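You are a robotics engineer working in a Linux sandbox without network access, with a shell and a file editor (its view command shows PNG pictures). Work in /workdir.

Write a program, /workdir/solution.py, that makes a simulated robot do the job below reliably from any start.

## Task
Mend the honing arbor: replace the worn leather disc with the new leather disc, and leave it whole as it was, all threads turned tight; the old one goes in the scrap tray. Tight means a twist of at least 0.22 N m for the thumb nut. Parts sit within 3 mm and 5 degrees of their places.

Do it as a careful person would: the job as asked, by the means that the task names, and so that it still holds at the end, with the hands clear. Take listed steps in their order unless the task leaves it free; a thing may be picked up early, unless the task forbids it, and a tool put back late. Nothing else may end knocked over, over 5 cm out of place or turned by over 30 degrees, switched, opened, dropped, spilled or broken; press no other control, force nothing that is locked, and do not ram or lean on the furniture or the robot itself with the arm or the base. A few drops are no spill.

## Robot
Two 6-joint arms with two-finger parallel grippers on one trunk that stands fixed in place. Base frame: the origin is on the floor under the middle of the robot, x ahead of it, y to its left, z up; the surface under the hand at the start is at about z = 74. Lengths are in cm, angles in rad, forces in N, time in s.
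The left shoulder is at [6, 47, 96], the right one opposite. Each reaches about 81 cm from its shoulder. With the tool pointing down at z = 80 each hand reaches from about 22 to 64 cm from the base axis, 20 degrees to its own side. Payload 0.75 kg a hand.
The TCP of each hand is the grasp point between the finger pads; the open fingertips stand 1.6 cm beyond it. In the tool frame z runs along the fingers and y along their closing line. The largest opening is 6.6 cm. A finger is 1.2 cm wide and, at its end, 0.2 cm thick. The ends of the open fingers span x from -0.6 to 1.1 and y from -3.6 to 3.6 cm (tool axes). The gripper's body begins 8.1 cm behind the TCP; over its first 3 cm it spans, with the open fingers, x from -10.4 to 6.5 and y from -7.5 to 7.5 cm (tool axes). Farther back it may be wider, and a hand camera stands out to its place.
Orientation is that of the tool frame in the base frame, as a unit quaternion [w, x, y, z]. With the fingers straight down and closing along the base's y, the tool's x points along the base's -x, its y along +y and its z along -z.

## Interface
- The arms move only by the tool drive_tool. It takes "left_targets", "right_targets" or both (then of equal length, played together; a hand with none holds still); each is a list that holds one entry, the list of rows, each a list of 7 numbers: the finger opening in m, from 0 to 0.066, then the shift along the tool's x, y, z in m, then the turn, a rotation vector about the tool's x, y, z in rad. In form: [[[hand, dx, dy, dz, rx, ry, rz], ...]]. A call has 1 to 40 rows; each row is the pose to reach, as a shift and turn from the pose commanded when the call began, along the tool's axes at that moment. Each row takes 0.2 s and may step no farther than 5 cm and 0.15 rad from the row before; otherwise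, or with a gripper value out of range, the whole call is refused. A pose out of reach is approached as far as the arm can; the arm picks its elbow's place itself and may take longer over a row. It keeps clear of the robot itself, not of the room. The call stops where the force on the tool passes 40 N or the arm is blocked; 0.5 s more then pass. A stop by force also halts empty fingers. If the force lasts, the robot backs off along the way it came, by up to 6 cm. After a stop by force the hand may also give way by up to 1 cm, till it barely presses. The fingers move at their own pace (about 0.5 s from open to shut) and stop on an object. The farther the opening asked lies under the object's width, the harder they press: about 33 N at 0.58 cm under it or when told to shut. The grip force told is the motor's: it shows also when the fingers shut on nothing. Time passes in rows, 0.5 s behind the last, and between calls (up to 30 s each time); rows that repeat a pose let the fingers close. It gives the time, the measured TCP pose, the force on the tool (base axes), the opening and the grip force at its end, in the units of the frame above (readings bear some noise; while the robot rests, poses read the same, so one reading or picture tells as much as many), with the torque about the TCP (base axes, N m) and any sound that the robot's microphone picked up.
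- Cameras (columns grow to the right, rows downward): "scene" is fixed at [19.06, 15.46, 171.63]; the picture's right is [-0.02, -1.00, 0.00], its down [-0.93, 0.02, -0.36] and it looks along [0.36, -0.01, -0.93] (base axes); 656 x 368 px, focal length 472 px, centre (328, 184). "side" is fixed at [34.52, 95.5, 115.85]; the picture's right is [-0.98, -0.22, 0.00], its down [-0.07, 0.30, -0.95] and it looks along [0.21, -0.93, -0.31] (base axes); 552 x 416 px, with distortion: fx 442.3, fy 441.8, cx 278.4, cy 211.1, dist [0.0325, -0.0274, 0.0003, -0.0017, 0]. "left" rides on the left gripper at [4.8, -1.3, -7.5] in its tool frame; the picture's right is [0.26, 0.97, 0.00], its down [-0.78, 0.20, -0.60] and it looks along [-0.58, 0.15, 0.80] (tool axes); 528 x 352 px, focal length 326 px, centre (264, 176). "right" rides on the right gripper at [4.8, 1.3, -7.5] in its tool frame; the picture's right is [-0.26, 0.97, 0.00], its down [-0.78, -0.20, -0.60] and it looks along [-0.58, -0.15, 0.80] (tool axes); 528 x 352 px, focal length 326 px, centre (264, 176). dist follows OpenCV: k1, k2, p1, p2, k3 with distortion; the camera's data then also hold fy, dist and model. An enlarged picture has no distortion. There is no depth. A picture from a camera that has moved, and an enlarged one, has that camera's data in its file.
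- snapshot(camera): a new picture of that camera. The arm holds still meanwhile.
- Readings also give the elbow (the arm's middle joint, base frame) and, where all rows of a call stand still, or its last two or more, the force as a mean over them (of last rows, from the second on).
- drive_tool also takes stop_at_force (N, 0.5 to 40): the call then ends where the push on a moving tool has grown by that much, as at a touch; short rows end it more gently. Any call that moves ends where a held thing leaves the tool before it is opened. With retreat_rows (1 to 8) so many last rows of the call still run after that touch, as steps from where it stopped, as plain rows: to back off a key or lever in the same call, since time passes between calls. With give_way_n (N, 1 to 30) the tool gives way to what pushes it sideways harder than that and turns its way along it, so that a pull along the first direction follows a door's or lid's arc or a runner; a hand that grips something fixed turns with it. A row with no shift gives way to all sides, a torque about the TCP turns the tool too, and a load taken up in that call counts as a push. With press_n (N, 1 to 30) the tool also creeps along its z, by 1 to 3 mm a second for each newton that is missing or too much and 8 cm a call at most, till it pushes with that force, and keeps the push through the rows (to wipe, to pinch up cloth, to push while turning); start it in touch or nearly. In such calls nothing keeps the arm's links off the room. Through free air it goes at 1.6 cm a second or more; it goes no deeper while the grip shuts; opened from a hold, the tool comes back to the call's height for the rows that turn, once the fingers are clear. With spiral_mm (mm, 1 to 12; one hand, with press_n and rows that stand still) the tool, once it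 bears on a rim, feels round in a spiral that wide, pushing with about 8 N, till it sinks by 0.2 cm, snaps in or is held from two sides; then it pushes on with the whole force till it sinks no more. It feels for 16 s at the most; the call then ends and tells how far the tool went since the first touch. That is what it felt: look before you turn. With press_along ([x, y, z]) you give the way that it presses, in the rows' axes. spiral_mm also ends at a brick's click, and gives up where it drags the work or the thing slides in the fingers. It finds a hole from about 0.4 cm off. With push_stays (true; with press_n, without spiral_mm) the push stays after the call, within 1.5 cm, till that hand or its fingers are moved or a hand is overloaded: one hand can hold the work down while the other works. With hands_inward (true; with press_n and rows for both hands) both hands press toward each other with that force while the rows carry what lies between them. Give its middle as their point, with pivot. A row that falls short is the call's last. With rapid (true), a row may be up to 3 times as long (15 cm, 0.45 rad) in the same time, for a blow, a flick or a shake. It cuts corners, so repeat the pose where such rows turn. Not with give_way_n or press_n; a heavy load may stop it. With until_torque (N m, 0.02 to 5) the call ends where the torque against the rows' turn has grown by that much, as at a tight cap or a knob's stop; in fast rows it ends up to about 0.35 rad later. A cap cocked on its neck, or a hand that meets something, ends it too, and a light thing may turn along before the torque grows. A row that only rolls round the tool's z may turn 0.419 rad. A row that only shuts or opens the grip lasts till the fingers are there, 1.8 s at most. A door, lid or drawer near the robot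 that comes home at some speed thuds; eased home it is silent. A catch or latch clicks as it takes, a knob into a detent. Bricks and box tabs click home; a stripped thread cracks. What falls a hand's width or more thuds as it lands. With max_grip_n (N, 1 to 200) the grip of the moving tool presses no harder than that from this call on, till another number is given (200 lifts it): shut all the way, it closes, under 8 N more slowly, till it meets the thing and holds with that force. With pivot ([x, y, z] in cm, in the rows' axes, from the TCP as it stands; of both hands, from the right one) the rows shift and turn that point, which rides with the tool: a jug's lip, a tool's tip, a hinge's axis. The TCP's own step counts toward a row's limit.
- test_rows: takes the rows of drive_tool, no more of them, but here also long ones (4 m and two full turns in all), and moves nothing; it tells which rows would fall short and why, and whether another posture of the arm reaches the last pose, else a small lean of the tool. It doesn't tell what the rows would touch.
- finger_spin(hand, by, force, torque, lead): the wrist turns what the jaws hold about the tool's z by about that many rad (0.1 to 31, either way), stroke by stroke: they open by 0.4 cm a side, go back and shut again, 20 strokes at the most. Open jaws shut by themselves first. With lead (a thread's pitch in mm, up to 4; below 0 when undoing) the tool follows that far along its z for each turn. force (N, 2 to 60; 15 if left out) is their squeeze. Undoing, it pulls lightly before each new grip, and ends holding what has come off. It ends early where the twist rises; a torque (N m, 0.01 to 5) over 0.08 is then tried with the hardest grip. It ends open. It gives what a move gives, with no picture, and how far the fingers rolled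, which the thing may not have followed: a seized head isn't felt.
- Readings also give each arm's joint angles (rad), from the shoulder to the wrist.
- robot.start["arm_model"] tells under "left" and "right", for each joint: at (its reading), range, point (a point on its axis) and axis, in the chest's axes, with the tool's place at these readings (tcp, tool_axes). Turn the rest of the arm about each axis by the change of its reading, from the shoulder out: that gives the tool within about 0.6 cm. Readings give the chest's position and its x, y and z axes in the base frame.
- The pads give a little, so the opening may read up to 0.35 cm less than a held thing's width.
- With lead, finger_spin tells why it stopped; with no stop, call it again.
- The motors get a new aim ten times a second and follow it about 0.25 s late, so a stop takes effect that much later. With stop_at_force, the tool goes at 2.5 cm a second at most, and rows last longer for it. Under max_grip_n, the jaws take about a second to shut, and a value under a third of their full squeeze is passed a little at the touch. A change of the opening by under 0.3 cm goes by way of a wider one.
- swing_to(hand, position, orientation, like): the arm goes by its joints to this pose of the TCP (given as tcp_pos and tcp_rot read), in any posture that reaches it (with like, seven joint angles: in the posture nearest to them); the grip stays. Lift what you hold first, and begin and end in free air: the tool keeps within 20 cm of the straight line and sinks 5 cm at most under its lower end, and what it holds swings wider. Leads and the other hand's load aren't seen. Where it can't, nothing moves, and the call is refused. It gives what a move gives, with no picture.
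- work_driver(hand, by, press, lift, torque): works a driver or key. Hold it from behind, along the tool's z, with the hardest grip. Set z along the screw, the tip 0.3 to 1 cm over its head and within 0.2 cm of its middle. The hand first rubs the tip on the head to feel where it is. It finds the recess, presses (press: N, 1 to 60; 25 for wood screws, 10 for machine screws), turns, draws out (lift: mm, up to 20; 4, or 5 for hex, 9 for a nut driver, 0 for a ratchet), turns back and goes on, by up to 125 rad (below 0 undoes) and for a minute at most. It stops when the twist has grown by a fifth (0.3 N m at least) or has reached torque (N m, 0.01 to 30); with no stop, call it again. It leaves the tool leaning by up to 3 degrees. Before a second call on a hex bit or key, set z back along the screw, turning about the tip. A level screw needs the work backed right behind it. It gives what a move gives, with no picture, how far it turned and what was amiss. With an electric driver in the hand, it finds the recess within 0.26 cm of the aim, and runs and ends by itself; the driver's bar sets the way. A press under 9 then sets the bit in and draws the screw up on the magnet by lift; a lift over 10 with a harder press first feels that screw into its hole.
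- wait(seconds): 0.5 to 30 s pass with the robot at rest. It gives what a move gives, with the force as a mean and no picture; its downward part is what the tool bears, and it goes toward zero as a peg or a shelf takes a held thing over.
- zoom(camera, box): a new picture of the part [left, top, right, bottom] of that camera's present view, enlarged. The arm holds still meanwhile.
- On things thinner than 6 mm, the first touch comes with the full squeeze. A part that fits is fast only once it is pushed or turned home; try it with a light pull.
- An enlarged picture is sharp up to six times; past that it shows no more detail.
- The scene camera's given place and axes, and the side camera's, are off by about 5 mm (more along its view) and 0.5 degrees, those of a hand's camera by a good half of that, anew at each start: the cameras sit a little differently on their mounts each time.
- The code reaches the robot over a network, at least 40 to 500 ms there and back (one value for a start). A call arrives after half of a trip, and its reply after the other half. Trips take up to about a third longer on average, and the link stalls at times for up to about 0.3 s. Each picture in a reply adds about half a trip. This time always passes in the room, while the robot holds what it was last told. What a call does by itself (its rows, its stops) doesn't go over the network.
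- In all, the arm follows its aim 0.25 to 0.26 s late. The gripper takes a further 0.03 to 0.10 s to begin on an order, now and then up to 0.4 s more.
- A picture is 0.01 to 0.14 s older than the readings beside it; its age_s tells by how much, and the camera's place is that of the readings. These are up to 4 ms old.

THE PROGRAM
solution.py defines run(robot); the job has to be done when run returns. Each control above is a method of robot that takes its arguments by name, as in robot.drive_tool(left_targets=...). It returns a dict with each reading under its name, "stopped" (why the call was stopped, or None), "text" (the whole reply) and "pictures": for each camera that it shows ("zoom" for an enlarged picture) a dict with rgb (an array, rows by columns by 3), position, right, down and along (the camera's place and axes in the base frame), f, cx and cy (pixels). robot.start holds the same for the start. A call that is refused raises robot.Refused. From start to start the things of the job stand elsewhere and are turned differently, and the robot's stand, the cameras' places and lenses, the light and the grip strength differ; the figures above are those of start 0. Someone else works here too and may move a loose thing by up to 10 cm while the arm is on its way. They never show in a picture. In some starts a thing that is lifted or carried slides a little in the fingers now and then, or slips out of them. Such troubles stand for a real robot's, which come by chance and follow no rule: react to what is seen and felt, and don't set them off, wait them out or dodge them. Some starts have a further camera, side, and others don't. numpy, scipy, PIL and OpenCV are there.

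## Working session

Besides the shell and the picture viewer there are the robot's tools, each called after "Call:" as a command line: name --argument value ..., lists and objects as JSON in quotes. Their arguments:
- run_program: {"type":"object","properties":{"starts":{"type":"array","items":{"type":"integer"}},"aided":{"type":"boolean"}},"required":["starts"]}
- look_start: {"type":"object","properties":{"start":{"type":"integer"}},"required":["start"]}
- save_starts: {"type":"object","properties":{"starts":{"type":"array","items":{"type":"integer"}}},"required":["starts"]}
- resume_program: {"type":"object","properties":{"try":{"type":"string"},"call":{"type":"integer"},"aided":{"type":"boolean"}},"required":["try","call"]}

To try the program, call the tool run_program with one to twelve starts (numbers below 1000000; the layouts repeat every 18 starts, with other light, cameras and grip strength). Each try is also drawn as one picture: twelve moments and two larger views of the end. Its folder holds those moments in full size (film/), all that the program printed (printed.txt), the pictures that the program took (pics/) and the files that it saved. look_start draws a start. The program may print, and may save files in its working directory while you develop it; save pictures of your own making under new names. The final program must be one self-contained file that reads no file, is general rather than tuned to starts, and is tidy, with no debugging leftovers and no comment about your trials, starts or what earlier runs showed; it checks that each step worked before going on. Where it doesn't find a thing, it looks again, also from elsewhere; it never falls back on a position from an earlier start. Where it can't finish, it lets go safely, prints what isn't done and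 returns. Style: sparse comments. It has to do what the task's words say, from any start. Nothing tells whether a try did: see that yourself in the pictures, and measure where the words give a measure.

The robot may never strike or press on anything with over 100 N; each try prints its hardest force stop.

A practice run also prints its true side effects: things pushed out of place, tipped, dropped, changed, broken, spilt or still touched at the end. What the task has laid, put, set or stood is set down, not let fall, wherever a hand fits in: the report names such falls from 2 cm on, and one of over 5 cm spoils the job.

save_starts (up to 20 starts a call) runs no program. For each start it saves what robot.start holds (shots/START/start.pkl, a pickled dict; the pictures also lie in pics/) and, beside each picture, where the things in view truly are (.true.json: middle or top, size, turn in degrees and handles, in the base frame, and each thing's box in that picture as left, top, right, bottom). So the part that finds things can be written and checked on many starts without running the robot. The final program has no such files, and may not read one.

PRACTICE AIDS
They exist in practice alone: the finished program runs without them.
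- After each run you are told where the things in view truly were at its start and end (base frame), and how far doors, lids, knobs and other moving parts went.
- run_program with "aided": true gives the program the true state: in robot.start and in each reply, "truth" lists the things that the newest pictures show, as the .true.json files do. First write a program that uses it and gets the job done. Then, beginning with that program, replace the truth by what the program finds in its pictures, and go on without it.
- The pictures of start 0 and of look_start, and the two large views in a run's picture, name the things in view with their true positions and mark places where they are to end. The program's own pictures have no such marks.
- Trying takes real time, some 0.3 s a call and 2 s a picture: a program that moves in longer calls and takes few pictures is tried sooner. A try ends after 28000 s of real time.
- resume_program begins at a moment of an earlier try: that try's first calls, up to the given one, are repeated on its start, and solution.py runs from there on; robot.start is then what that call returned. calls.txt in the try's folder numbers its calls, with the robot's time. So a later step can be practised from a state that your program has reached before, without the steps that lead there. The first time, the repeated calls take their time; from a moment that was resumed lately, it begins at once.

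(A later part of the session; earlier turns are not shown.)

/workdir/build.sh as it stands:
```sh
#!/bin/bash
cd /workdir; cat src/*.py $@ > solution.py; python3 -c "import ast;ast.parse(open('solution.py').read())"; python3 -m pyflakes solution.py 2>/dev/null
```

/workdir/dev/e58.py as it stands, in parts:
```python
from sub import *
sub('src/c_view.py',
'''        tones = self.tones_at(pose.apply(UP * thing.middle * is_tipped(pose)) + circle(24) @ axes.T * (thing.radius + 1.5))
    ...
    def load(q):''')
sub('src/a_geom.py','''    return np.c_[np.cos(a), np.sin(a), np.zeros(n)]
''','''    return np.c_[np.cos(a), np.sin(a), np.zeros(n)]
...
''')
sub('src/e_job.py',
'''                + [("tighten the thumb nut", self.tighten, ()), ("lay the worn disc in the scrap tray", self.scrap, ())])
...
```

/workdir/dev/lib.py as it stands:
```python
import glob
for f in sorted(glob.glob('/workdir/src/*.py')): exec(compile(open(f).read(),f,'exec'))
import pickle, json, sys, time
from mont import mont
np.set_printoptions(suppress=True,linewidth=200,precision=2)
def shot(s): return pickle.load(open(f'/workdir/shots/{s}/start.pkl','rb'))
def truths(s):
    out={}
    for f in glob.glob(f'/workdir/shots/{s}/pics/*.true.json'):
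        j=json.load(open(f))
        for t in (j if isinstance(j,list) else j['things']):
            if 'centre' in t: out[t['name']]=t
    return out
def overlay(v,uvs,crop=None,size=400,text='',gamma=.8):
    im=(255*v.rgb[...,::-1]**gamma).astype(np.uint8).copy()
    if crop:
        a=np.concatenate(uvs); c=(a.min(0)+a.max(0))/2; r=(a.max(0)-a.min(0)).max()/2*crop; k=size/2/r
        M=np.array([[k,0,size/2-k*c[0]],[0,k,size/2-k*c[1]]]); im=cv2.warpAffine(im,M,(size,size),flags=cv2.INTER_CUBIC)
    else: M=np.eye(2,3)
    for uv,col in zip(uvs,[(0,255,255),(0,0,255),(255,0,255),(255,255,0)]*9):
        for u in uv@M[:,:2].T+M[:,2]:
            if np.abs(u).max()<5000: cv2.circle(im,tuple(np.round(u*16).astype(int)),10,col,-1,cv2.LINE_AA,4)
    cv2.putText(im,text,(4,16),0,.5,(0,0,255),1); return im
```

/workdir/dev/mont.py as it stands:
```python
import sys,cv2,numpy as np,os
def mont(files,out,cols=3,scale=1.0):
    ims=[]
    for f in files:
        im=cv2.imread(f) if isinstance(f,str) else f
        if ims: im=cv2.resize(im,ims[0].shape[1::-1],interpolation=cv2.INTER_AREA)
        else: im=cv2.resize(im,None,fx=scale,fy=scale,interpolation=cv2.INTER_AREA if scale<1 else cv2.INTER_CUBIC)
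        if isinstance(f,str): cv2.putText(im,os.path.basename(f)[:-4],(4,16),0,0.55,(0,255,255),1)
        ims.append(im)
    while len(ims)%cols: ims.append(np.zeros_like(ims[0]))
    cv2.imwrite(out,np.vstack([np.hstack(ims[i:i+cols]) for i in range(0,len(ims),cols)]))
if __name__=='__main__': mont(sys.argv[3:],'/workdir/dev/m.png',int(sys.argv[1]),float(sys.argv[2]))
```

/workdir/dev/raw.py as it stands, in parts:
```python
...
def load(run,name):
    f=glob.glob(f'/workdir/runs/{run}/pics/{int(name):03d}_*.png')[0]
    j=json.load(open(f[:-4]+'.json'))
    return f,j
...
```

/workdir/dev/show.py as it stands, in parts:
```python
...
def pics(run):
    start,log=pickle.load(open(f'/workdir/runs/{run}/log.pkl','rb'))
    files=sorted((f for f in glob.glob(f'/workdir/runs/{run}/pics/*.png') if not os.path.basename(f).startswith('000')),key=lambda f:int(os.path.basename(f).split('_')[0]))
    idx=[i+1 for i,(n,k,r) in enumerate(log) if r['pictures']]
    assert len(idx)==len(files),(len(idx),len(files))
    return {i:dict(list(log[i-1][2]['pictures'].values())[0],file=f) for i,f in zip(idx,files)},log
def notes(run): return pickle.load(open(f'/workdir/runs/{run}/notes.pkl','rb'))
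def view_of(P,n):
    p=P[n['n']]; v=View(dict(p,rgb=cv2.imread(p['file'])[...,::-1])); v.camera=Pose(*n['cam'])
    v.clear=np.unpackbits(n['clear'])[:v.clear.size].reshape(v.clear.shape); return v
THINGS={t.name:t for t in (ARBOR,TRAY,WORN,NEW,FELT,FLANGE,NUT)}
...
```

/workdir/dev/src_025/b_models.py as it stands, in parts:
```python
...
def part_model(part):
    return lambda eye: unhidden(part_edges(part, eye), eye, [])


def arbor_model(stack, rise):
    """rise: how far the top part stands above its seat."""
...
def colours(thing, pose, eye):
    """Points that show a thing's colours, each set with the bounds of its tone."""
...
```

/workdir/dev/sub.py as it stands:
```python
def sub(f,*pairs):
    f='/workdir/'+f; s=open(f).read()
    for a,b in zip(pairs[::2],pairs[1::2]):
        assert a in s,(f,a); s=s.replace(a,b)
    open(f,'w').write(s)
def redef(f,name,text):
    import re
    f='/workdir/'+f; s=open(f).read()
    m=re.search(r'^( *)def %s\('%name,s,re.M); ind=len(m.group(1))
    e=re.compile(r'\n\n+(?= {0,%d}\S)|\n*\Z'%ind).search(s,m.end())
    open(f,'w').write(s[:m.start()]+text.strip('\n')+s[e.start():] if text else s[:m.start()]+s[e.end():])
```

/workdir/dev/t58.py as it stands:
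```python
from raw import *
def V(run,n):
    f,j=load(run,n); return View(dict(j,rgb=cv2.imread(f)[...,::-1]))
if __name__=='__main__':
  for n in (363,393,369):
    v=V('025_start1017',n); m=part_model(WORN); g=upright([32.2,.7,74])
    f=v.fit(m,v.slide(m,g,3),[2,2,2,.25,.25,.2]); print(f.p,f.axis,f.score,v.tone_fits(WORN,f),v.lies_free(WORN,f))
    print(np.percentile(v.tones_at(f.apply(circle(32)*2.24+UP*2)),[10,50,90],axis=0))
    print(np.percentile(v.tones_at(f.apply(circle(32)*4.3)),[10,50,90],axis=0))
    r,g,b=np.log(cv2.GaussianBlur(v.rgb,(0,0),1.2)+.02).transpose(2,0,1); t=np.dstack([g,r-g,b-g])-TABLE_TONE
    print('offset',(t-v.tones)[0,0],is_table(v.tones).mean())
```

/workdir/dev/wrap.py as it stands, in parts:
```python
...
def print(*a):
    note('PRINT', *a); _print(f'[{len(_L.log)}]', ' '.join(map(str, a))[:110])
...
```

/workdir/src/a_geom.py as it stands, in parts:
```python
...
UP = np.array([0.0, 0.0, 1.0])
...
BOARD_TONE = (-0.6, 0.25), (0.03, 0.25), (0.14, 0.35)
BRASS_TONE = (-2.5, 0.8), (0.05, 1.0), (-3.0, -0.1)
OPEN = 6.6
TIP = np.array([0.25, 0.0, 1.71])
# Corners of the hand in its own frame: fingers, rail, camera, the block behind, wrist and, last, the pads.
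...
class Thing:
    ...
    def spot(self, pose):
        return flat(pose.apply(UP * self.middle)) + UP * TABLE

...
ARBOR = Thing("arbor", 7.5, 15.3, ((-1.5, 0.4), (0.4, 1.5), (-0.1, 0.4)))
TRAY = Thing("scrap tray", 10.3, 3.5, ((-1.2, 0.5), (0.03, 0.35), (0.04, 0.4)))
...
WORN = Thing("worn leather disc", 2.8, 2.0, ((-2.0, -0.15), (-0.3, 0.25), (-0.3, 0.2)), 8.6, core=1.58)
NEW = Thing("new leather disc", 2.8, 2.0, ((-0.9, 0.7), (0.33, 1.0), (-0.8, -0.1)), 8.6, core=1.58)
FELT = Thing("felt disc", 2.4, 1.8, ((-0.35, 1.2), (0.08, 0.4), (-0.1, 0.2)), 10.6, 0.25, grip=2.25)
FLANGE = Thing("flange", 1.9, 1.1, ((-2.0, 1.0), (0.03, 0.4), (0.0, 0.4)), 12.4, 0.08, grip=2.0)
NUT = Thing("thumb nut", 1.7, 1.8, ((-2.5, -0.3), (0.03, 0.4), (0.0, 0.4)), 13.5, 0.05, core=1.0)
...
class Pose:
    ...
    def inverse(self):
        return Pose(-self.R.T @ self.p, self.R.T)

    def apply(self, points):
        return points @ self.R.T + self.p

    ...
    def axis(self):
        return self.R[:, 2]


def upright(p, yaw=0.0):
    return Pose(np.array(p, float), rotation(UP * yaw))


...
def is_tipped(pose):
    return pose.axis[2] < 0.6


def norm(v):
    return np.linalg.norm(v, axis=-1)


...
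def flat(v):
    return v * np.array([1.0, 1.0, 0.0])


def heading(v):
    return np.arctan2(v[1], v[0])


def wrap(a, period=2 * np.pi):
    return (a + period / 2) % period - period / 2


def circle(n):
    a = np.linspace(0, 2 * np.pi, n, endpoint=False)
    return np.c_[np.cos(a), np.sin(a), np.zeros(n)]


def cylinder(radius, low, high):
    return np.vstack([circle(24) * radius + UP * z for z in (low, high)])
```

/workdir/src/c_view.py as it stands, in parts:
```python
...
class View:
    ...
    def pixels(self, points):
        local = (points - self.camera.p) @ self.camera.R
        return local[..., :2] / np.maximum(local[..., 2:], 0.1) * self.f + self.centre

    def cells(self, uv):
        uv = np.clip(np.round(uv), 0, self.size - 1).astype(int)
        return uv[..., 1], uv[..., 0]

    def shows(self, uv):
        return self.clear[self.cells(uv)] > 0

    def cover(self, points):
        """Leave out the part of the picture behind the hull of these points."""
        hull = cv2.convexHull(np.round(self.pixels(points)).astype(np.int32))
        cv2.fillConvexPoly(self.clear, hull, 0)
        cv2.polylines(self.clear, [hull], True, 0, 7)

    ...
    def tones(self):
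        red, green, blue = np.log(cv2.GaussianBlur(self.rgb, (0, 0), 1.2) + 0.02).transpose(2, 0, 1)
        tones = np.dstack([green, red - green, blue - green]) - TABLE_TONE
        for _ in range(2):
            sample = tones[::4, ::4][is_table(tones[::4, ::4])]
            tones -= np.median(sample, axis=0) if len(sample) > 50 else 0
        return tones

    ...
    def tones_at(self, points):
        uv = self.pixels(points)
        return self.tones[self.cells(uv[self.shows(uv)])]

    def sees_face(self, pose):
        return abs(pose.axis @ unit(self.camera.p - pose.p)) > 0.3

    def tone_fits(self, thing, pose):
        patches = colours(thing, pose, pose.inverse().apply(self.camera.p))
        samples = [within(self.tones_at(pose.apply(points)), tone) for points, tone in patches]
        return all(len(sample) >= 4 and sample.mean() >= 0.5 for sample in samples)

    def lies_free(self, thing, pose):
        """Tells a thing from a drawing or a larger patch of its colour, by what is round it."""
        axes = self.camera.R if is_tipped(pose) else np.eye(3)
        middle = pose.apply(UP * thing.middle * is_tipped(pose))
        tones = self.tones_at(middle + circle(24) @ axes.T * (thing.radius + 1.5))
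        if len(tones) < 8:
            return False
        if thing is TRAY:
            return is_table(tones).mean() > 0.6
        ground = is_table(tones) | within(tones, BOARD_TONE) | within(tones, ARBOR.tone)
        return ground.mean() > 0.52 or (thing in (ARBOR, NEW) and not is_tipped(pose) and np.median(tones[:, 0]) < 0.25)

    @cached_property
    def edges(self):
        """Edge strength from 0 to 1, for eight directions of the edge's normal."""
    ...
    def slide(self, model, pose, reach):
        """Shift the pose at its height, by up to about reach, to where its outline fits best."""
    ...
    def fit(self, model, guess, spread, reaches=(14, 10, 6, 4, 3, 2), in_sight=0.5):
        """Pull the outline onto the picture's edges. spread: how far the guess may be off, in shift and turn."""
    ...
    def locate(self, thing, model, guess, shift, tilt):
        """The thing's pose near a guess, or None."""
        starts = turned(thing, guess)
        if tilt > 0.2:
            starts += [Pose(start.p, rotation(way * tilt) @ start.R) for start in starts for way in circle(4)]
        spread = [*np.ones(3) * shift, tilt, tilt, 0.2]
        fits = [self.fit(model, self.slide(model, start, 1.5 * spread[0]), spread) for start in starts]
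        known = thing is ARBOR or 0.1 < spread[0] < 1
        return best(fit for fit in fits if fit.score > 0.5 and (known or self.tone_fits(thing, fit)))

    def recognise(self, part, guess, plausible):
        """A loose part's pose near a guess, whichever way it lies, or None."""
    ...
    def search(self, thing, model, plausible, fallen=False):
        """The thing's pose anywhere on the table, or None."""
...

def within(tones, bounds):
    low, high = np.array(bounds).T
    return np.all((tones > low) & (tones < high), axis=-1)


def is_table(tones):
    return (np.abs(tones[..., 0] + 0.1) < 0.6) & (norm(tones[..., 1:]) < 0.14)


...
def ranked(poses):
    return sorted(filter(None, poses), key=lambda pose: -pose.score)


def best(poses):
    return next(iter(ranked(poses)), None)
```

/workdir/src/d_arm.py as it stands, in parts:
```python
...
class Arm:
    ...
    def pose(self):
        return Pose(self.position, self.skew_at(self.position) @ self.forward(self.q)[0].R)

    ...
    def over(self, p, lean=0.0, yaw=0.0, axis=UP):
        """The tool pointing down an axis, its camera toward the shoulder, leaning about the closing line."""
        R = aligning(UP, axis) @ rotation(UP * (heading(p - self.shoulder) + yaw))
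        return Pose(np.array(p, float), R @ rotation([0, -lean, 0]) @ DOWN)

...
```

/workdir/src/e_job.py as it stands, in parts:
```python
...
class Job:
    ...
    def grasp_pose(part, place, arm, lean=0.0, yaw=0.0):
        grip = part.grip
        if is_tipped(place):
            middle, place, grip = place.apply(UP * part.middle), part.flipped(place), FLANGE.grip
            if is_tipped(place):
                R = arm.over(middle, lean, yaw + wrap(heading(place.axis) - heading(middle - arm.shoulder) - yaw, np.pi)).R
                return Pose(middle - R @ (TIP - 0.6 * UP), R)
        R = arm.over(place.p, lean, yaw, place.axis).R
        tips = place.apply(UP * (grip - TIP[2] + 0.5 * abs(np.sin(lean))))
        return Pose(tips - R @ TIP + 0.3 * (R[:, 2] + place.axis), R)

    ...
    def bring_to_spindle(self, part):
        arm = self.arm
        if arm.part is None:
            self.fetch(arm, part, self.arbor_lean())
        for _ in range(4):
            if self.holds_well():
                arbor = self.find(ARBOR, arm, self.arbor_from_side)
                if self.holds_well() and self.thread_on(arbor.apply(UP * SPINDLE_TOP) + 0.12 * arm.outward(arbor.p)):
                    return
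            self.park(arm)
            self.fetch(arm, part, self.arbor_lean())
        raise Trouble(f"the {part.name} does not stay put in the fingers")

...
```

Call:
save_starts --starts '[360,361,362,363,364,365,366,367,368,369,370,371,372,373,374,375,376,377,378,379]'

```text
shots/360: start.pkl, pics/000_scene.true.json, pics/000_right.true.json, pics/000_left.true.json, pics/000_side.true.json
shots/361: start.pkl, pics/000_scene.true.json, pics/000_right.true.json, pics/000_left.true.json, pics/000_side.true.json
shots/362: start.pkl, pics/000_scene.true.json, pics/000_right.true.json, pics/000_left.true.json, pics/000_side.true.json
shots/363: start.pkl, pics/000_scene.true.json, pics/000_right.true.json, pics/000_left.true.json, pics/000_side.true.json
shots/364: start.pkl, pics/000_scene.true.json, pics/000_right.true.json, pics/000_left.true.json, pics/000_side.true.json
shots/365: start.pkl, pics/000_scene.true.json, pics/000_right.true.json, pics/000_left.true.json, pics/000_side.true.json
shots/366: start.pkl, pics/000_scene.true.json, pics/000_right.true.json, pics/000_left.true.json, pics/000_side.true.json
shots/367: start.pkl, pics/000_scene.true.json, pics/000_right.true.json, pics/000_left.true.json, pics/000_side.true.json
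shots/368: start.pkl, pics/000_scene.true.json, pics/000_right.true.json, pics/000_left.true.json, pics/000_side.true.json
shots/369: start.pkl, pics/000_scene.true.json, pics/000_right.true.json, pics/000_left.true.json, pics/000_side.true.json
shots/370: start.pkl, pics/000_scene.true.json, pics/000_right.true.json, pics/000_left.true.json, pics/000_side.true.json
shots/371: start.pkl, pics/000_scene.true.json, pics/000_right.true.json, pics/000_left.true.json, pics/000_side.true.json
shots/372: start.pkl, pics/000_scene.true.json, pics/000_right.true.json, pics/000_left.true.json, pics/000_side.true.json
shots/373: start.pkl, pics/000_scene.true.json, pics/000_right.true.json, pics/000_left.true.json, pics/000_side.true.json
shots/374: start.pkl, pics/000_scene.true.json, pics/000_right.true.json, pics/000_left.true.json, pics/000_side.true.json
shots/375: start.pkl, pics/000_scene.true.json, pics/000_right.true.json, pics/000_left.true.json, pics/000_side.true.json
shots/376: start.pkl, pics/000_scene.true.json, pics/000_right.true.json, pics/000_left.true.json, pics/000_side.true.json
shots/377: start.pkl, pics/000_scene.true.json, pics/000_right.true.json, pics/000_left.true.json, pics/000_side.true.json
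shots/378: start.pkl, pics/000_scene.true.json, pics/000_right.true.json, pics/000_left.true.json, pics/000_side.true.json
shots/379: start.pkl, pics/000_scene.true.json, pics/000_right.true.json, pics/000_left.true.json, pics/000_side.true.json
```

```bash
cd /workdir/dev; cat > t59.py <<'E'
from lib import *
import os
fs={}
for f in glob.glob('/workdir/shots/*/pics/000_scene.png'): fs[int(f.split('/')[3])]=f
for f in glob.glob('/workdir/runs/*/pics/000_scene.png'):
    try: fs.setdefault(int(f.split('/')[3].split('start')[1]),f)
    except: pass
print(len(fs))
R=[]
pts=np.array([[x,y,74.] for x in np.arange(26,62,1.) for y in np.arange(-25,45,1.)])
for s,f in fs.items():
    j=json.load(open(f[:-4]+'.json')); v=View(dict(j,rgb=cv2.imread(f)[...,::-1]))
    r,g,b=np.log(cv2.GaussianBlur(v.rgb,(0,0),1.2)+.02).transpose(2,0,1); t=np.dstack([g,r-g,b-g])
    uv=v.pixels(pts); uv=uv[v.shows(uv)]; raw=t[v.cells(uv)]; tt=v.tones[v.cells(uv)]
    green=(tt[:,1]+tt[:,2]*.8<0.1)&(tt[:,1]<.2)&(tt[:,0]>-1.2)
    lo,hi=np.percentile(tt[green,0],[3,99])
    R.append((hi,lo,s,f,is_table(tt[green]).mean(),(raw-tt)[0]))
R.sort(reverse=True)
for r in R[:12]: print(r[2],round(r[0],2),round(r[1],2),round(r[4],2),r[5])
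print(np.percentile([r[0] for r in R],[10,50,75,90,95]),np.percentile([r[1] for r in R],[0,5,10,50]))
print(np.percentile([r[5] for r in R],[0,5,50,95,100],axis=0))
ims=[]
for r in R[:12]:
    im=cv2.resize(cv2.imread(r[3]),(528,352)); cv2.putText(im,str(r[2]),(4,16),0,.5,(0,0,255),1); ims.append(im)
mont(ims,'m.png',4,.75)
E
python3 t59.py
```

```text
197
213 0.59 -0.25 0.66 [-0.7  -0.15 -0.15]
221 0.58 -0.7 0.86 [-0.74 -0.14 -0.14]
346 0.46 -0.31 1.0 [-0.84 -0.09 -0.15]
234 0.42 -0.6 0.98 [-0.91 -0.14 -0.13]
119 0.42 -0.51 0.98 [-0.66 -0.21 -0.09]
1010 0.41 -0.32 1.0 [-0.81 -0.17 -0.1 ]
1017 0.4 -0.29 1.0 [-0.71 -0.13 -0.15]
1 0.4 -0.6 0.98 [-0.56 -0.18 -0.13]
9 0.4 -0.27 1.0 [-0.85 -0.21 -0.05]
7 0.39 -0.7 0.97 [-0.76 -0.22 -0.12]
323 0.39 -0.3 1.0 [-0.74 -0.16 -0.16]
357 0.39 -0.45 0.99 [-0.85 -0.15 -0.18]
[0.13 0.18 0.22 0.31 0.39] [-0.86 -0.71 -0.66 -0.31]
[[-1.02 -0.3  -0.18]
 [-0.91 -0.27 -0.16]
 [-0.76 -0.21 -0.1 ]
 [-0.56 -0.14 -0.04]
 [-0.42 -0.09 -0.01]]
```

View /workdir/dev/m.png

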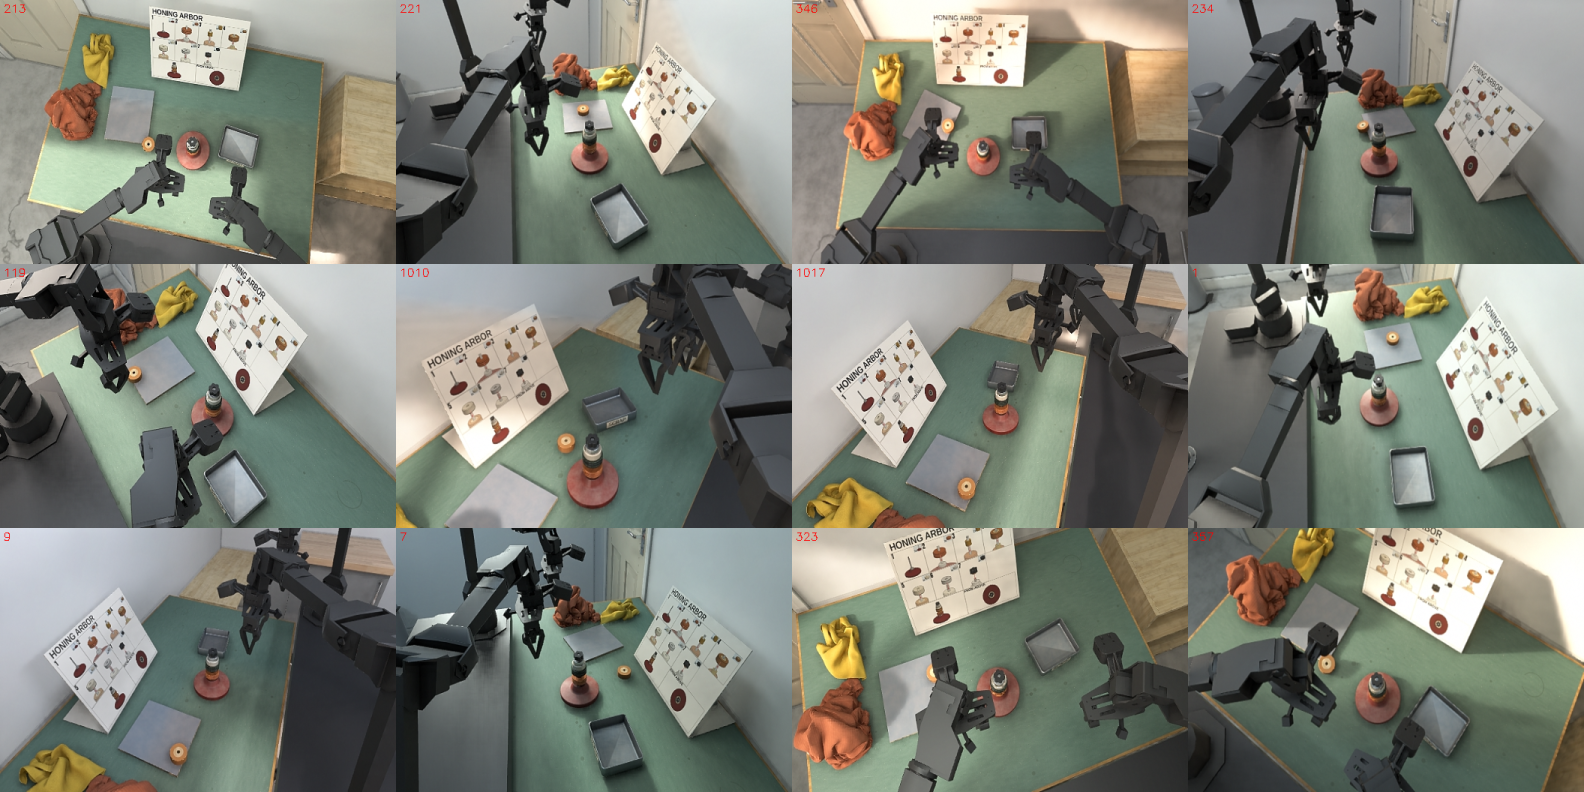

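```bash
cd /workdir/dev; ls ../runs | cut -d_ -f1 | uniq -c | tr '\n' ' '; cat > t60.py <<'E'
from show import *
from multiprocessing import Pool
def tab(t): return (t[...,0]>-.8)&(t[...,0]<1.0)&(norm(t[...,1:])<.15)
def one(run):
    try: P,log=pics(run); N=notes(run)
    except Exception as e: return []
    out=[]
    for n in N:
        if n['kind'] in('recognise','search') and n['ok'] and n['score']>.8:
            th=THINGS[n['thing']]; pose=Pose(n['p'],n['R'])
            nm={'arbor': 'arbor foot', 'new leather disc': 'leather disc'}.get(th.name,th.name)
            tr=[t for t in log[n['n']-1][2].get('truth',[]) if t['name']==nm and 'centre' in t]
            if not tr or norm(flat(np.array(tr[0]['centre'])-pose.p))>4 or is_tipped(pose): continue
            v=view_of(P,n)
            t=v.tones_at(pose.apply(colours(th,pose,pose.inverse().apply(v.camera.p))[0][0]))
            a=v.tones_at(th.spot(pose)+circle(24)*(th.radius+1.5)); a=a[tab(a)]
            if len(t): out.append((th.name,run,n['n'],np.median(t,axis=0),np.median(t,axis=0)-(np.median(a,axis=0) if len(a)>5 else 0)))
    return out
runs=[os.path.basename(r) for k in range(12,25) for r in sorted(glob.glob(f'/workdir/runs/{k:03d}_*'))]
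with Pool(2) as p: R=sum(p.map(one,runs),[])
pickle.dump(R,open('t60.pkl','wb'))
for name,th in THINGS.items():
    r=[x for x in R if x[0]==name]; print(name,len(r),th.tone)
    for k in (3,4): print('   ',*np.percentile([x[k] for x in r],[0,2,50,98,100],axis=0).T)
E
time OMP_NUM_THREADS=1 python3 t60.py
```

```text
      1 002       1 003       1 004       1 005       4 006       3 007       3 008       3 009       3 010       2 011       4 012       8 013      10 014       8 015       8 016       8 017      12 018      12 022       8 023      12 024      12 025 arbor 90 ((-1.5, 0.4), (0.4, 1.5), (-0.1, 0.4))
    [-0.51 -0.33 -0.21 -0.13 -0.12] [0.51 0.52 0.58 0.61 0.61] [0.01 0.01 0.03 0.06 0.08]
    [-0.3  -0.25 -0.17 -0.05 -0.03] [0.53 0.54 0.58 0.61 0.61] [0.02 0.02 0.03 0.05 0.05]
scrap tray 109 ((-1.2, 0.5), (0.03, 0.35), (0.04, 0.4))
    [-0.59 -0.49 -0.28  0.25  0.29] [0.1  0.1  0.17 0.18 0.18] [0.09 0.1  0.11 0.17 0.17]
    [-0.44 -0.43 -0.24  0.25  0.29] [0.12 0.14 0.18 0.19 0.2 ] [0.1  0.1  0.11 0.15 0.15]
worn leather disc 153 ((-2.0, -0.15), (-0.3, 0.25), (-0.3, 0.2))
    [-0.88 -0.75 -0.43 -0.21 -0.15] [-0.01 -0.    0.04  0.16  0.17] [-0.07 -0.06 -0.04  0.02  0.04]
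    [-0.7  -0.63 -0.28  0.    0.24] [-0.03 -0.01  0.03  0.16  0.17] [-0.07 -0.06 -0.03  0.02  0.04]
new leather disc 266 ((-0.9, 0.7), (0.33, 1.0), (-0.8, -0.1))
    [-0.34 -0.22  0.13  0.23  0.48] [0.38 0.4  0.51 0.56 0.59] [-0.37 -0.36 -0.32 -0.22 -0.17]
    [-0.34 -0.22  0.16  0.31  0.51] [0.35 0.4  0.5  0.55 0.59] [-0.36 -0.35 -0.32 -0.22 -0.17]
felt disc 117 ((-0.35, 1.2), (0.08, 0.4), (-0.1, 0.2))
    [0.14 0.21 0.4  0.59 0.71] [0.08 0.18 0.23 0.23 0.24] [0.01 0.02 0.03 0.05 0.06]
    [0.25 0.35 0.55 0.69 0.73] [0.07 0.18 0.23 0.24 0.24] [0.01 0.01 0.03 0.06 0.06]
flange 136 ((-2.0, 1.0), (0.03, 0.4), (0.0, 0.4))
    [-0.53 -0.04  0.32  0.76  0.81] [0.04 0.1  0.2  0.21 0.23] [0.01 0.07 0.1  0.19 0.2 ]
    [-0.36 -0.03  0.45  0.72  0.95] [0.03 0.11 0.19 0.22 0.22] [0.01 0.06 0.1  0.19 0.2 ]
thumb nut 138 ((-2.5, -0.3), (0.03, 0.4), (0.0, 0.4))
    [-1.01 -0.97 -0.86 -0.44 -0.33] [0.12 0.14 0.18 0.2  0.2 ] [0.07 0.09 0.11 0.15 0.17]
    [-1.05 -0.88 -0.7  -0.4  -0.28] [0.11 0.14 0.18 0.2  0.2 ] [0.07 0.09 0.11 0.16 0.17]
real	0m17.972s
user	0m18.816s
sys	0m2.554s
```

```bash
cd /workdir/dev; cat > e59.py <<'E'
from sub import *
sub('src/c_view.py',
'''        for _ in range(2):
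            sample = tones[::4, ::4][is_table(tones[::4, ::4])]
''','''        for _ in range(4):
            sample = tones[::4, ::4][is_table(tones[::4, ::4], 0.5)]
''',
'''def is_table(tones):
    return (np.abs(tones[..., 0] + 0.1) < 0.6) & (norm(tones[..., 1:]) < 0.14)
''','''def is_table(tones, brightest=0.9):
    return (tones[..., 0] > -0.7) & (tones[..., 0] < brightest) & (norm(tones[..., 1:]) < 0.14)
''',
'''    def tone_fits(self, thing, pose):
''','''    def tone_fits(self, thing, pose, slack=0):
''',
'within(self.tones_at(pose.apply(points)), tone) for','within(self.tones_at(pose.apply(points)), tone, slack) for',
'''def within(tones, bounds):
    low, high = np.array(bounds).T
    return np.all((tones > low) & (tones < high), axis=-1)
''','''def within(tones, bounds, slack=0):
    low, high = np.array(bounds).T
    return np.all((tones > low - slack) & (tones < high + slack), axis=-1)
''',
'''        return best(fit for fit in fits if fit.score > 0.5 and (known or self.tone_fits(thing, fit)))
''','''        for fit in ranked(fits):
            distinct = fit.score > 0.8 and self.sees_face(fit)
            if fit.score > 0.5 and (known or self.tone_fits(thing, fit, UNEVEN_LIGHT * distinct)):
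                return fit
''')
sub('src/a_geom.py','''OPEN = 6.6
''','''UNEVEN_LIGHT = np.array([0.7, 0.06, 0.08])
OPEN = 6.6
''')
sub('src/e_job.py','''                R = arm.over(middle, lean, yaw + wrap(heading(place.axis) - heading(middle - arm.shoulder) - yaw, np.pi)).R
''','''                yaw += wrap(heading(place.axis) - heading(middle - arm.shoulder) - yaw, np.pi)
                R = arm.over(middle, lean, yaw).R
''')
E
python3 e59.py; cat > t61.py <<'E'
from lib import *
from multiprocessing import Pool
def one(s):
    out=[]; T=truths(s)
    for cam in ('scene','left','right'):
        v=View(shot(s)['pictures'][cam])
        for th,nm in ((ARBOR,'arbor foot'),(NEW,'leather disc'),(TRAY,'scrap tray')):
            if nm not in T: continue
            c=np.array(T[nm]['centre']); g=upright([*c[:2],74 if th is not NEW else c[2]-1],np.radians(T[nm]['yaw']))
            m={ARBOR:arbor_model([WORN,FELT,FLANGE,NUT],0),TRAY:tray_model}.get(th) or part_model(th)
            if not v.shows(v.pixels(g.p)): continue
            f=v.fit(m,v.slide(m,g,2.5),[2,2,1,.06,.06,.2],(8,6,4,3,2),1)
            if f.score>.85:
                t=np.median(v.tones_at(f.apply(colours(th,f,f.inverse().apply(v.camera.p))[0][0])),axis=0)
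                a=np.median(v.tones_at(f.p+circle(24)*(th.radius+1.5)),axis=0)
                out.append((th.name,s,cam,v.tone_fits(th,f),v.lies_free(th,f),t,a))
    return out
S=sorted(int(f.split('/')[3]) for f in glob.glob('/workdir/shots/*/start.pkl'))
with Pool(2) as p: R=sum(p.map(one,S),[])
for th in (ARBOR,NEW,TRAY):
    r=[x for x in R if x[0]==th.name]; print(th.name,len(r),*np.percentile([x[5] for x in r],[0,2,50,98,100],axis=0).T)
    print('  around',*np.percentile([x[6] for x in r],[0,2,50,98,100],axis=0).T)
    for x in r:
        if not(x[3] and x[4]): print('   ',*x[1:])
E
time OMP_NUM_THREADS=1 python3 t61.py
```

```text
arbor 177 [-0.45 -0.34 -0.21 -0.06  0.01] [0.44 0.46 0.55 0.61 0.64] [-0.01  0.02  0.03  0.06  0.09]
  around [-0.32 -0.21 -0.07  0.1   0.15] [-0.02 -0.01  0.01  0.07  0.08] [-0.04 -0.01  0.    0.02  0.05]
new leather disc 232 [-0.16 -0.05  0.15  0.33  0.45] [0.37 0.41 0.5  0.54 0.59] [-0.4  -0.35 -0.3  -0.2  -0.19]
  around [-0.44 -0.18  0.05  0.24  0.37] [-0.01 -0.    0.14  0.17  0.32] [-0.04 -0.02  0.02  0.15  0.16]
    221 scene True False [ 0.33  0.42 -0.24] [0.37 0.16 0.11]
    234 scene True False [ 0.45  0.41 -0.2 ] [0.35 0.15 0.  ]
    335 scene True False [ 0.41  0.52 -0.33] [0.32 0.17 0.1 ]
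    335 left True False [ 0.35  0.51 -0.35] [0.32 0.16 0.08]
scrap tray 223 [-0.6  -0.35  0.01  0.31  0.47] [0.09 0.1  0.18 0.18 0.19] [0.09 0.1  0.11 0.17 0.19]
  around [-0.31 -0.19 -0.02  0.08  0.15] [-0.04 -0.02  0.    0.03  0.17] [-0.04 -0.01  0.    0.03  0.05]
    237 scene True False [-0.28  0.18  0.11] [-0.19  0.17  0.02]
    249 scene True False [-0.33  0.18  0.11] [-0.1   0.03  0.  ]
    366 scene True False [-0.31  0.17  0.12] [-0.14  0.04  0.03]
    370 scene True False [-0.21  0.18  0.11] [-0.07  0.12  0.01]
real	0m15.343s
user	0m26.137s
sys	0m2.494s
```

```bash
cd /workdir/dev; cat > t62.py <<'E'
from show import *
from multiprocessing import Pool
View.lies_free=lambda *a: True
def test(tag,v,T):
    out=[]
    for th,nm in ((NEW,'leather disc'),(ARBOR,'arbor foot')):
        if nm not in T or 'arbor foot' not in T: continue
        c=np.array(T[nm]['centre']); ar=flat(np.array(T['arbor foot']['centre']))+UP*74
        w=copy(v); w.clear=v.clear.copy()
        if th is NEW: w.cover(ar+cylinder(3.1,5.2,15.3))
        m=arbor_model([WORN,FELT,FLANGE,NUT],0) if th is ARBOR else part_model(th)
        f=w.search(th,m,lambda p: norm(flat(p.p-c))>7 and not is_tipped(p))
        if f: out.append((th.name,tag,round(f.score,2),f.p,f.axis[2].round(2),np.median(w.tones_at(f.p+circle(24)*(th.radius+1.5)),axis=0)))
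    return out
def one(s):
    if isinstance(s,int): return sum((test((s,c),View(shot(s)['pictures'][c]),truths(s)) for c in ('scene','left')),[])
    try: P,log=pics(s)
    except Exception: return []
    T={t['name']:t for l in log[:17] for t in l[2].get('truth',[]) if 'centre' in t}
    return sum((test((s,n['n']),view_of(P,n),T) for n in [dict(x) for x in notes(s) if x['kind']=='search' and x['thing']==NEW.name and x['n']<16]),[])
S=sorted(int(f.split('/')[3]) for f in glob.glob('/workdir/shots/*/start.pkl'))+[os.path.basename(r) for k in range(16,25) for r in sorted(glob.glob(f'/workdir/runs/{k:03d}_*'))]
with Pool(2) as p: R=sum(p.map(one,S,4),[])
pickle.dump(R,open('t62.pkl','wb')); print(len(S),len(R))
for th in (NEW,ARBOR):
  for x in sorted([x for x in R if x[0]==th.name],key=lambda x:-x[2])[:22]: print(*x)
E
time OMP_NUM_THREADS=1 python3 t62.py
```

```text
218 59
new leather disc (239, 'scene') 0.91 [51.4  64.65 75.1 ] 0.87 [-0.92  0.7  -0.21]
new leather disc (259, 'scene') 0.91 [50.59 57.15 74.07] 1.0 [-0.89  0.65 -0.21]
new leather disc (304, 'scene') 0.89 [49.07 55.24 75.37] 0.87 [-0.66  0.67 -0.16]
new leather disc (341, 'scene') 0.89 [56.99 58.65 74.91] 0.9 [-0.91  0.71 -0.19]
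new leather disc (236, 'scene') 0.87 [55.68 61.89 73.79] 1.0 [-0.78  0.69 -0.19]
new leather disc (252, 'scene') 0.87 [66.47 62.65 75.28] 0.82 [-0.42  0.45 -0.21]
new leather disc (312, 'scene') 0.87 [62.   65.87 75.31] 0.84 [-0.25  0.37 -0.25]
new leather disc (361, 'scene') 0.87 [50.89 55.53 74.06] 1.0 [-0.52  0.7  -0.18]
new leather disc (368, 'scene') 0.87 [49.53 54.95 75.38] 0.92 [-0.96  0.67 -0.2 ]
new leather disc (207, 'scene') 0.85 [54.   52.28 75.5 ] 0.86 [-0.52  0.7  -0.18]
new leather disc (218, 'scene') 0.85 [54.43 67.92 75.51] 0.81 [-0.98  0.72 -0.2 ]
new leather disc (14, 'scene') 0.84 [50.72 55.6  75.2 ] 1.0 [-0.63  0.74 -0.21]
new leather disc (350, 'scene') 0.84 [59.25 56.77 74.16] 1.0 [-0.14  0.35 -0.18]
new leather disc (352, 'scene') 0.84 [54.72 55.59 73.85] 1.0 [-0.68  0.62 -0.09]
new leather disc (359, 'scene') 0.84 [57.3  63.19 75.3 ] 0.81 [-1.    0.74 -0.22]
new leather disc (213, 'scene') 0.83 [53.93 59.58 75.18] 0.86 [-0.4   0.59 -0.15]
new leather disc (223, 'scene') 0.83 [50.59 58.67 75.06] 0.81 [-0.79  0.7  -0.17]
new leather disc (317, 'scene') 0.83 [57.35 67.86 75.32] 0.88 [-0.52  0.69 -0.18]
new leather disc (329, 'scene') 0.83 [60.45 61.79 74.13] 1.0 [-0.64  0.32 -0.19]
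new leather disc (225, 'scene') 0.82 [53.67 48.56 75.45] 0.85 [-0.56  0.7  -0.17]
new leather disc (337, 'scene') 0.82 [75.82 55.86 75.5 ] 0.87 [-0.74  0.31 -0.36]
new leather disc (373, 'scene') 0.82 [57.18 57.59 75.52] 0.89 [-0.28  0.71 -0.18]
real	2m36.754s
user	4m57.146s
sys	0m6.641s
```

```bash
cd /workdir/dev; python3 - <<'E'
from lib import *
R=pickle.load(open('t62.pkl','rb'))
print('bright or not shirt:')
for x in R:
    if x[5][0]>-0.1 or x[5][1]<0.3 or x[1][1]!='scene' or x[0]!=NEW.name: print(*x)
E
```

```text
bright or not shirt:
new leather disc (1, 'scene') 0.81 [60.39 55.64 75.25] 0.83 [-0.24  0.3  -0.22]
new leather disc (15, 'scene') 0.8 [73.08 60.99 74.07] 1.0 [-0.14  0.29 -0.29]
new leather disc (217, 'scene') 0.78 [79.59 59.68 74.17] 1.0 [ 0.05  0.37 -0.74]
new leather disc (227, 'left') 0.78 [45.17 64.84 73.52] 1.0 [-0.9   0.39 -0.05]
new leather disc (235, 'scene') 0.79 [76.9 53.1 75.4] 0.86 [-0.13  0.25 -0.41]
new leather disc (248, 'scene') 0.8 [80.45 57.33 75.68] 0.85 [-0.05  0.36 -0.75]
new leather disc (305, 'scene') 0.81 [56.83 52.35 75.08] 0.79 [-0.61  0.26 -0.03]
new leather disc (310, 'scene') 0.79 [53.32 54.03 75.34] 0.86 [-0.28  0.21 -0.01]
new leather disc (332, 'scene') 0.78 [50.94 53.28 75.12] 0.78 [-0.44  0.25 -0.05]
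new leather disc (367, 'scene') 0.81 [ 35.86 -51.48  73.85] 1.0 [-0.18  0.26 -0.05]
```

```bash
cd /workdir/dev; cat > e60.py <<'E'
from sub import *
sub('src/c_view.py',
'''        ground = is_table(tones) | within(tones, BOARD_TONE) | within(tones, ARBOR.tone)
        return ground.mean() > 0.52 or (thing in (ARBOR, NEW) and not is_tipped(pose) and np.median(tones[:, 0]) < 0.25)
''','''        ground = is_table(tones) | within(tones, BOARD_TONE) | within(tones, ARBOR.tone)
        if thing in (ARBOR, NEW) and not is_tipped(pose):
            ground |= tones[:, 1] < 0.24
        return ground.mean() > 0.52
''')
E
python3 e60.py; OMP_NUM_THREADS=1 python3 t61.py; python3 - <<'E'
from t58 import *
for n in (363,393,369):
    v=V('025_start1017',n); print(v.recognise(WORN,upright([32.2,.7,74]),lambda p:True).score, v.search(WORN,part_model(WORN),lambda p:True))
E
cd ../runs/025_start1015; ls pics | grep png | awk 'NR>55 && NR<85' | tr '\n' ' '; ls film
```

```text
arbor 177 [-0.45 -0.34 -0.21 -0.06  0.01] [0.44 0.46 0.55 0.61 0.64] [-0.01  0.02  0.03  0.06  0.09]
  around [-0.32 -0.21 -0.07  0.1   0.15] [-0.02 -0.01  0.01  0.07  0.08] [-0.04 -0.01  0.    0.02  0.05]
new leather disc 232 [-0.16 -0.05  0.15  0.33  0.45] [0.37 0.41 0.5  0.54 0.59] [-0.4  -0.35 -0.3  -0.2  -0.19]
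  around [-0.44 -0.18  0.05  0.24  0.37] [-0.01 -0.    0.14  0.17  0.32] [-0.04 -0.02  0.02  0.15  0.16]
    346 left True False [ 0.26  0.59 -0.4 ] [ 0.15  0.32 -0.03]
scrap tray 223 [-0.6  -0.35  0.01  0.31  0.47] [0.09 0.1  0.18 0.18 0.19] [0.09 0.1  0.11 0.17 0.19]
  around [-0.31 -0.19 -0.02  0.08  0.15] [-0.04 -0.02  0.    0.03  0.17] [-0.04 -0.01  0.    0.03  0.05]
    237 scene True False [-0.28  0.18  0.11] [-0.19  0.17  0.02]
    249 scene True False [-0.33  0.18  0.11] [-0.1   0.03  0.  ]
    366 scene True False [-0.31  0.17  0.12] [-0.14  0.04  0.03]
    370 scene True False [-0.21  0.18  0.11] [-0.07  0.12  0.01]
0.9604581 Pose(p=array([32.6 ,  0.63, 73.63]), R=array([[ 1., -0.,  0.],
       [ 0.,  1.,  0.],
       [ 0.,  0.,  1.]]), score=np.float32(0.95980644))
0.9615044 Pose(p=array([32.6 ,  0.64, 73.61]), R=array([[ 1., -0.,  0.],
       [ 0.,  1.,  0.],
       [ 0.,  0.,  1.]]), score=np.float32(0.94779354))
1.0 Pose(p=array([33.08,  0.51, 73.81]), R=array([[ 1.,  0.,  0.],
       [-0.,  1.,  0.],
       [ 0.,  0.,  1.]]), score=np.float32(1.0))
200_left.png 205_left.png 213_left.png 216_left.png 218_left.png 221_left.png 223_left.png 234_left.png 239_left.png 242_left.png 244_left.png 247_left.png 249_left.png 253_left.png 259_left.png 260_left.png 261_scene.png 263_left.png 265_left.png 267_left.png 268_scene.png 270_left.png 272_left.png 274_left.png 276_left.png 277_scene.png 279_left.png 281_left.png 283_left.png 00_0s.png
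01_45s.png
02_104s.png
03_189s.png
04_296s.png
05_438s.png
06_579s.png
07_673s.png
08_765s.png
09_883s.png
10_991s.png
11_1079s.png
```

View /workdir/runs/025_start1015/film.png

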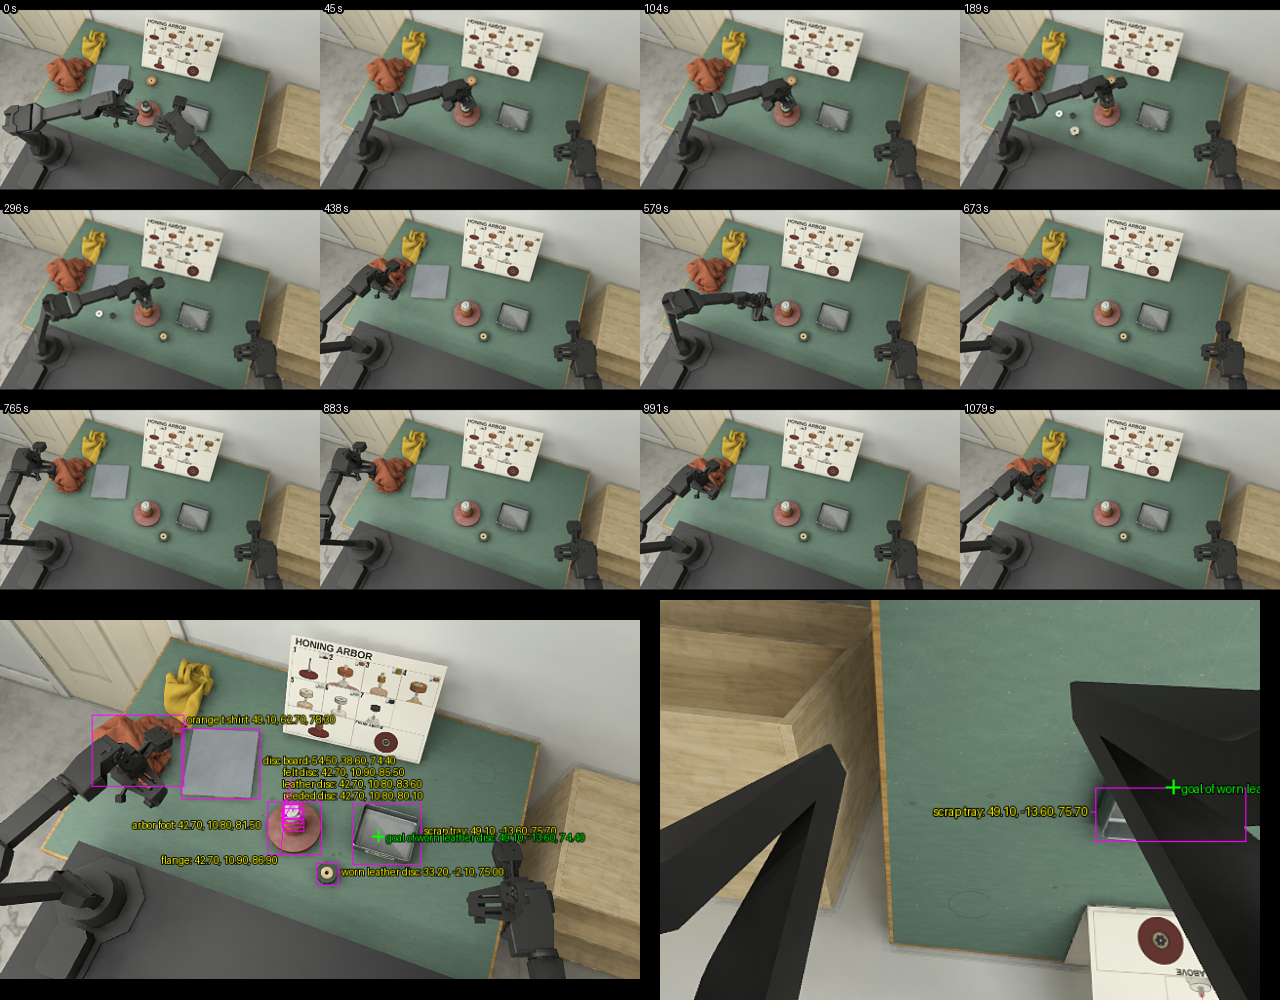

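```bash
cd /workdir; sed -i 's/ground |= tones\[:, 1\] < 0.24/ground |= tones[:, 1] < 0.34/' src/c_view.py; ./build.sh dev/wrap.py
```

```text
(no output)
```

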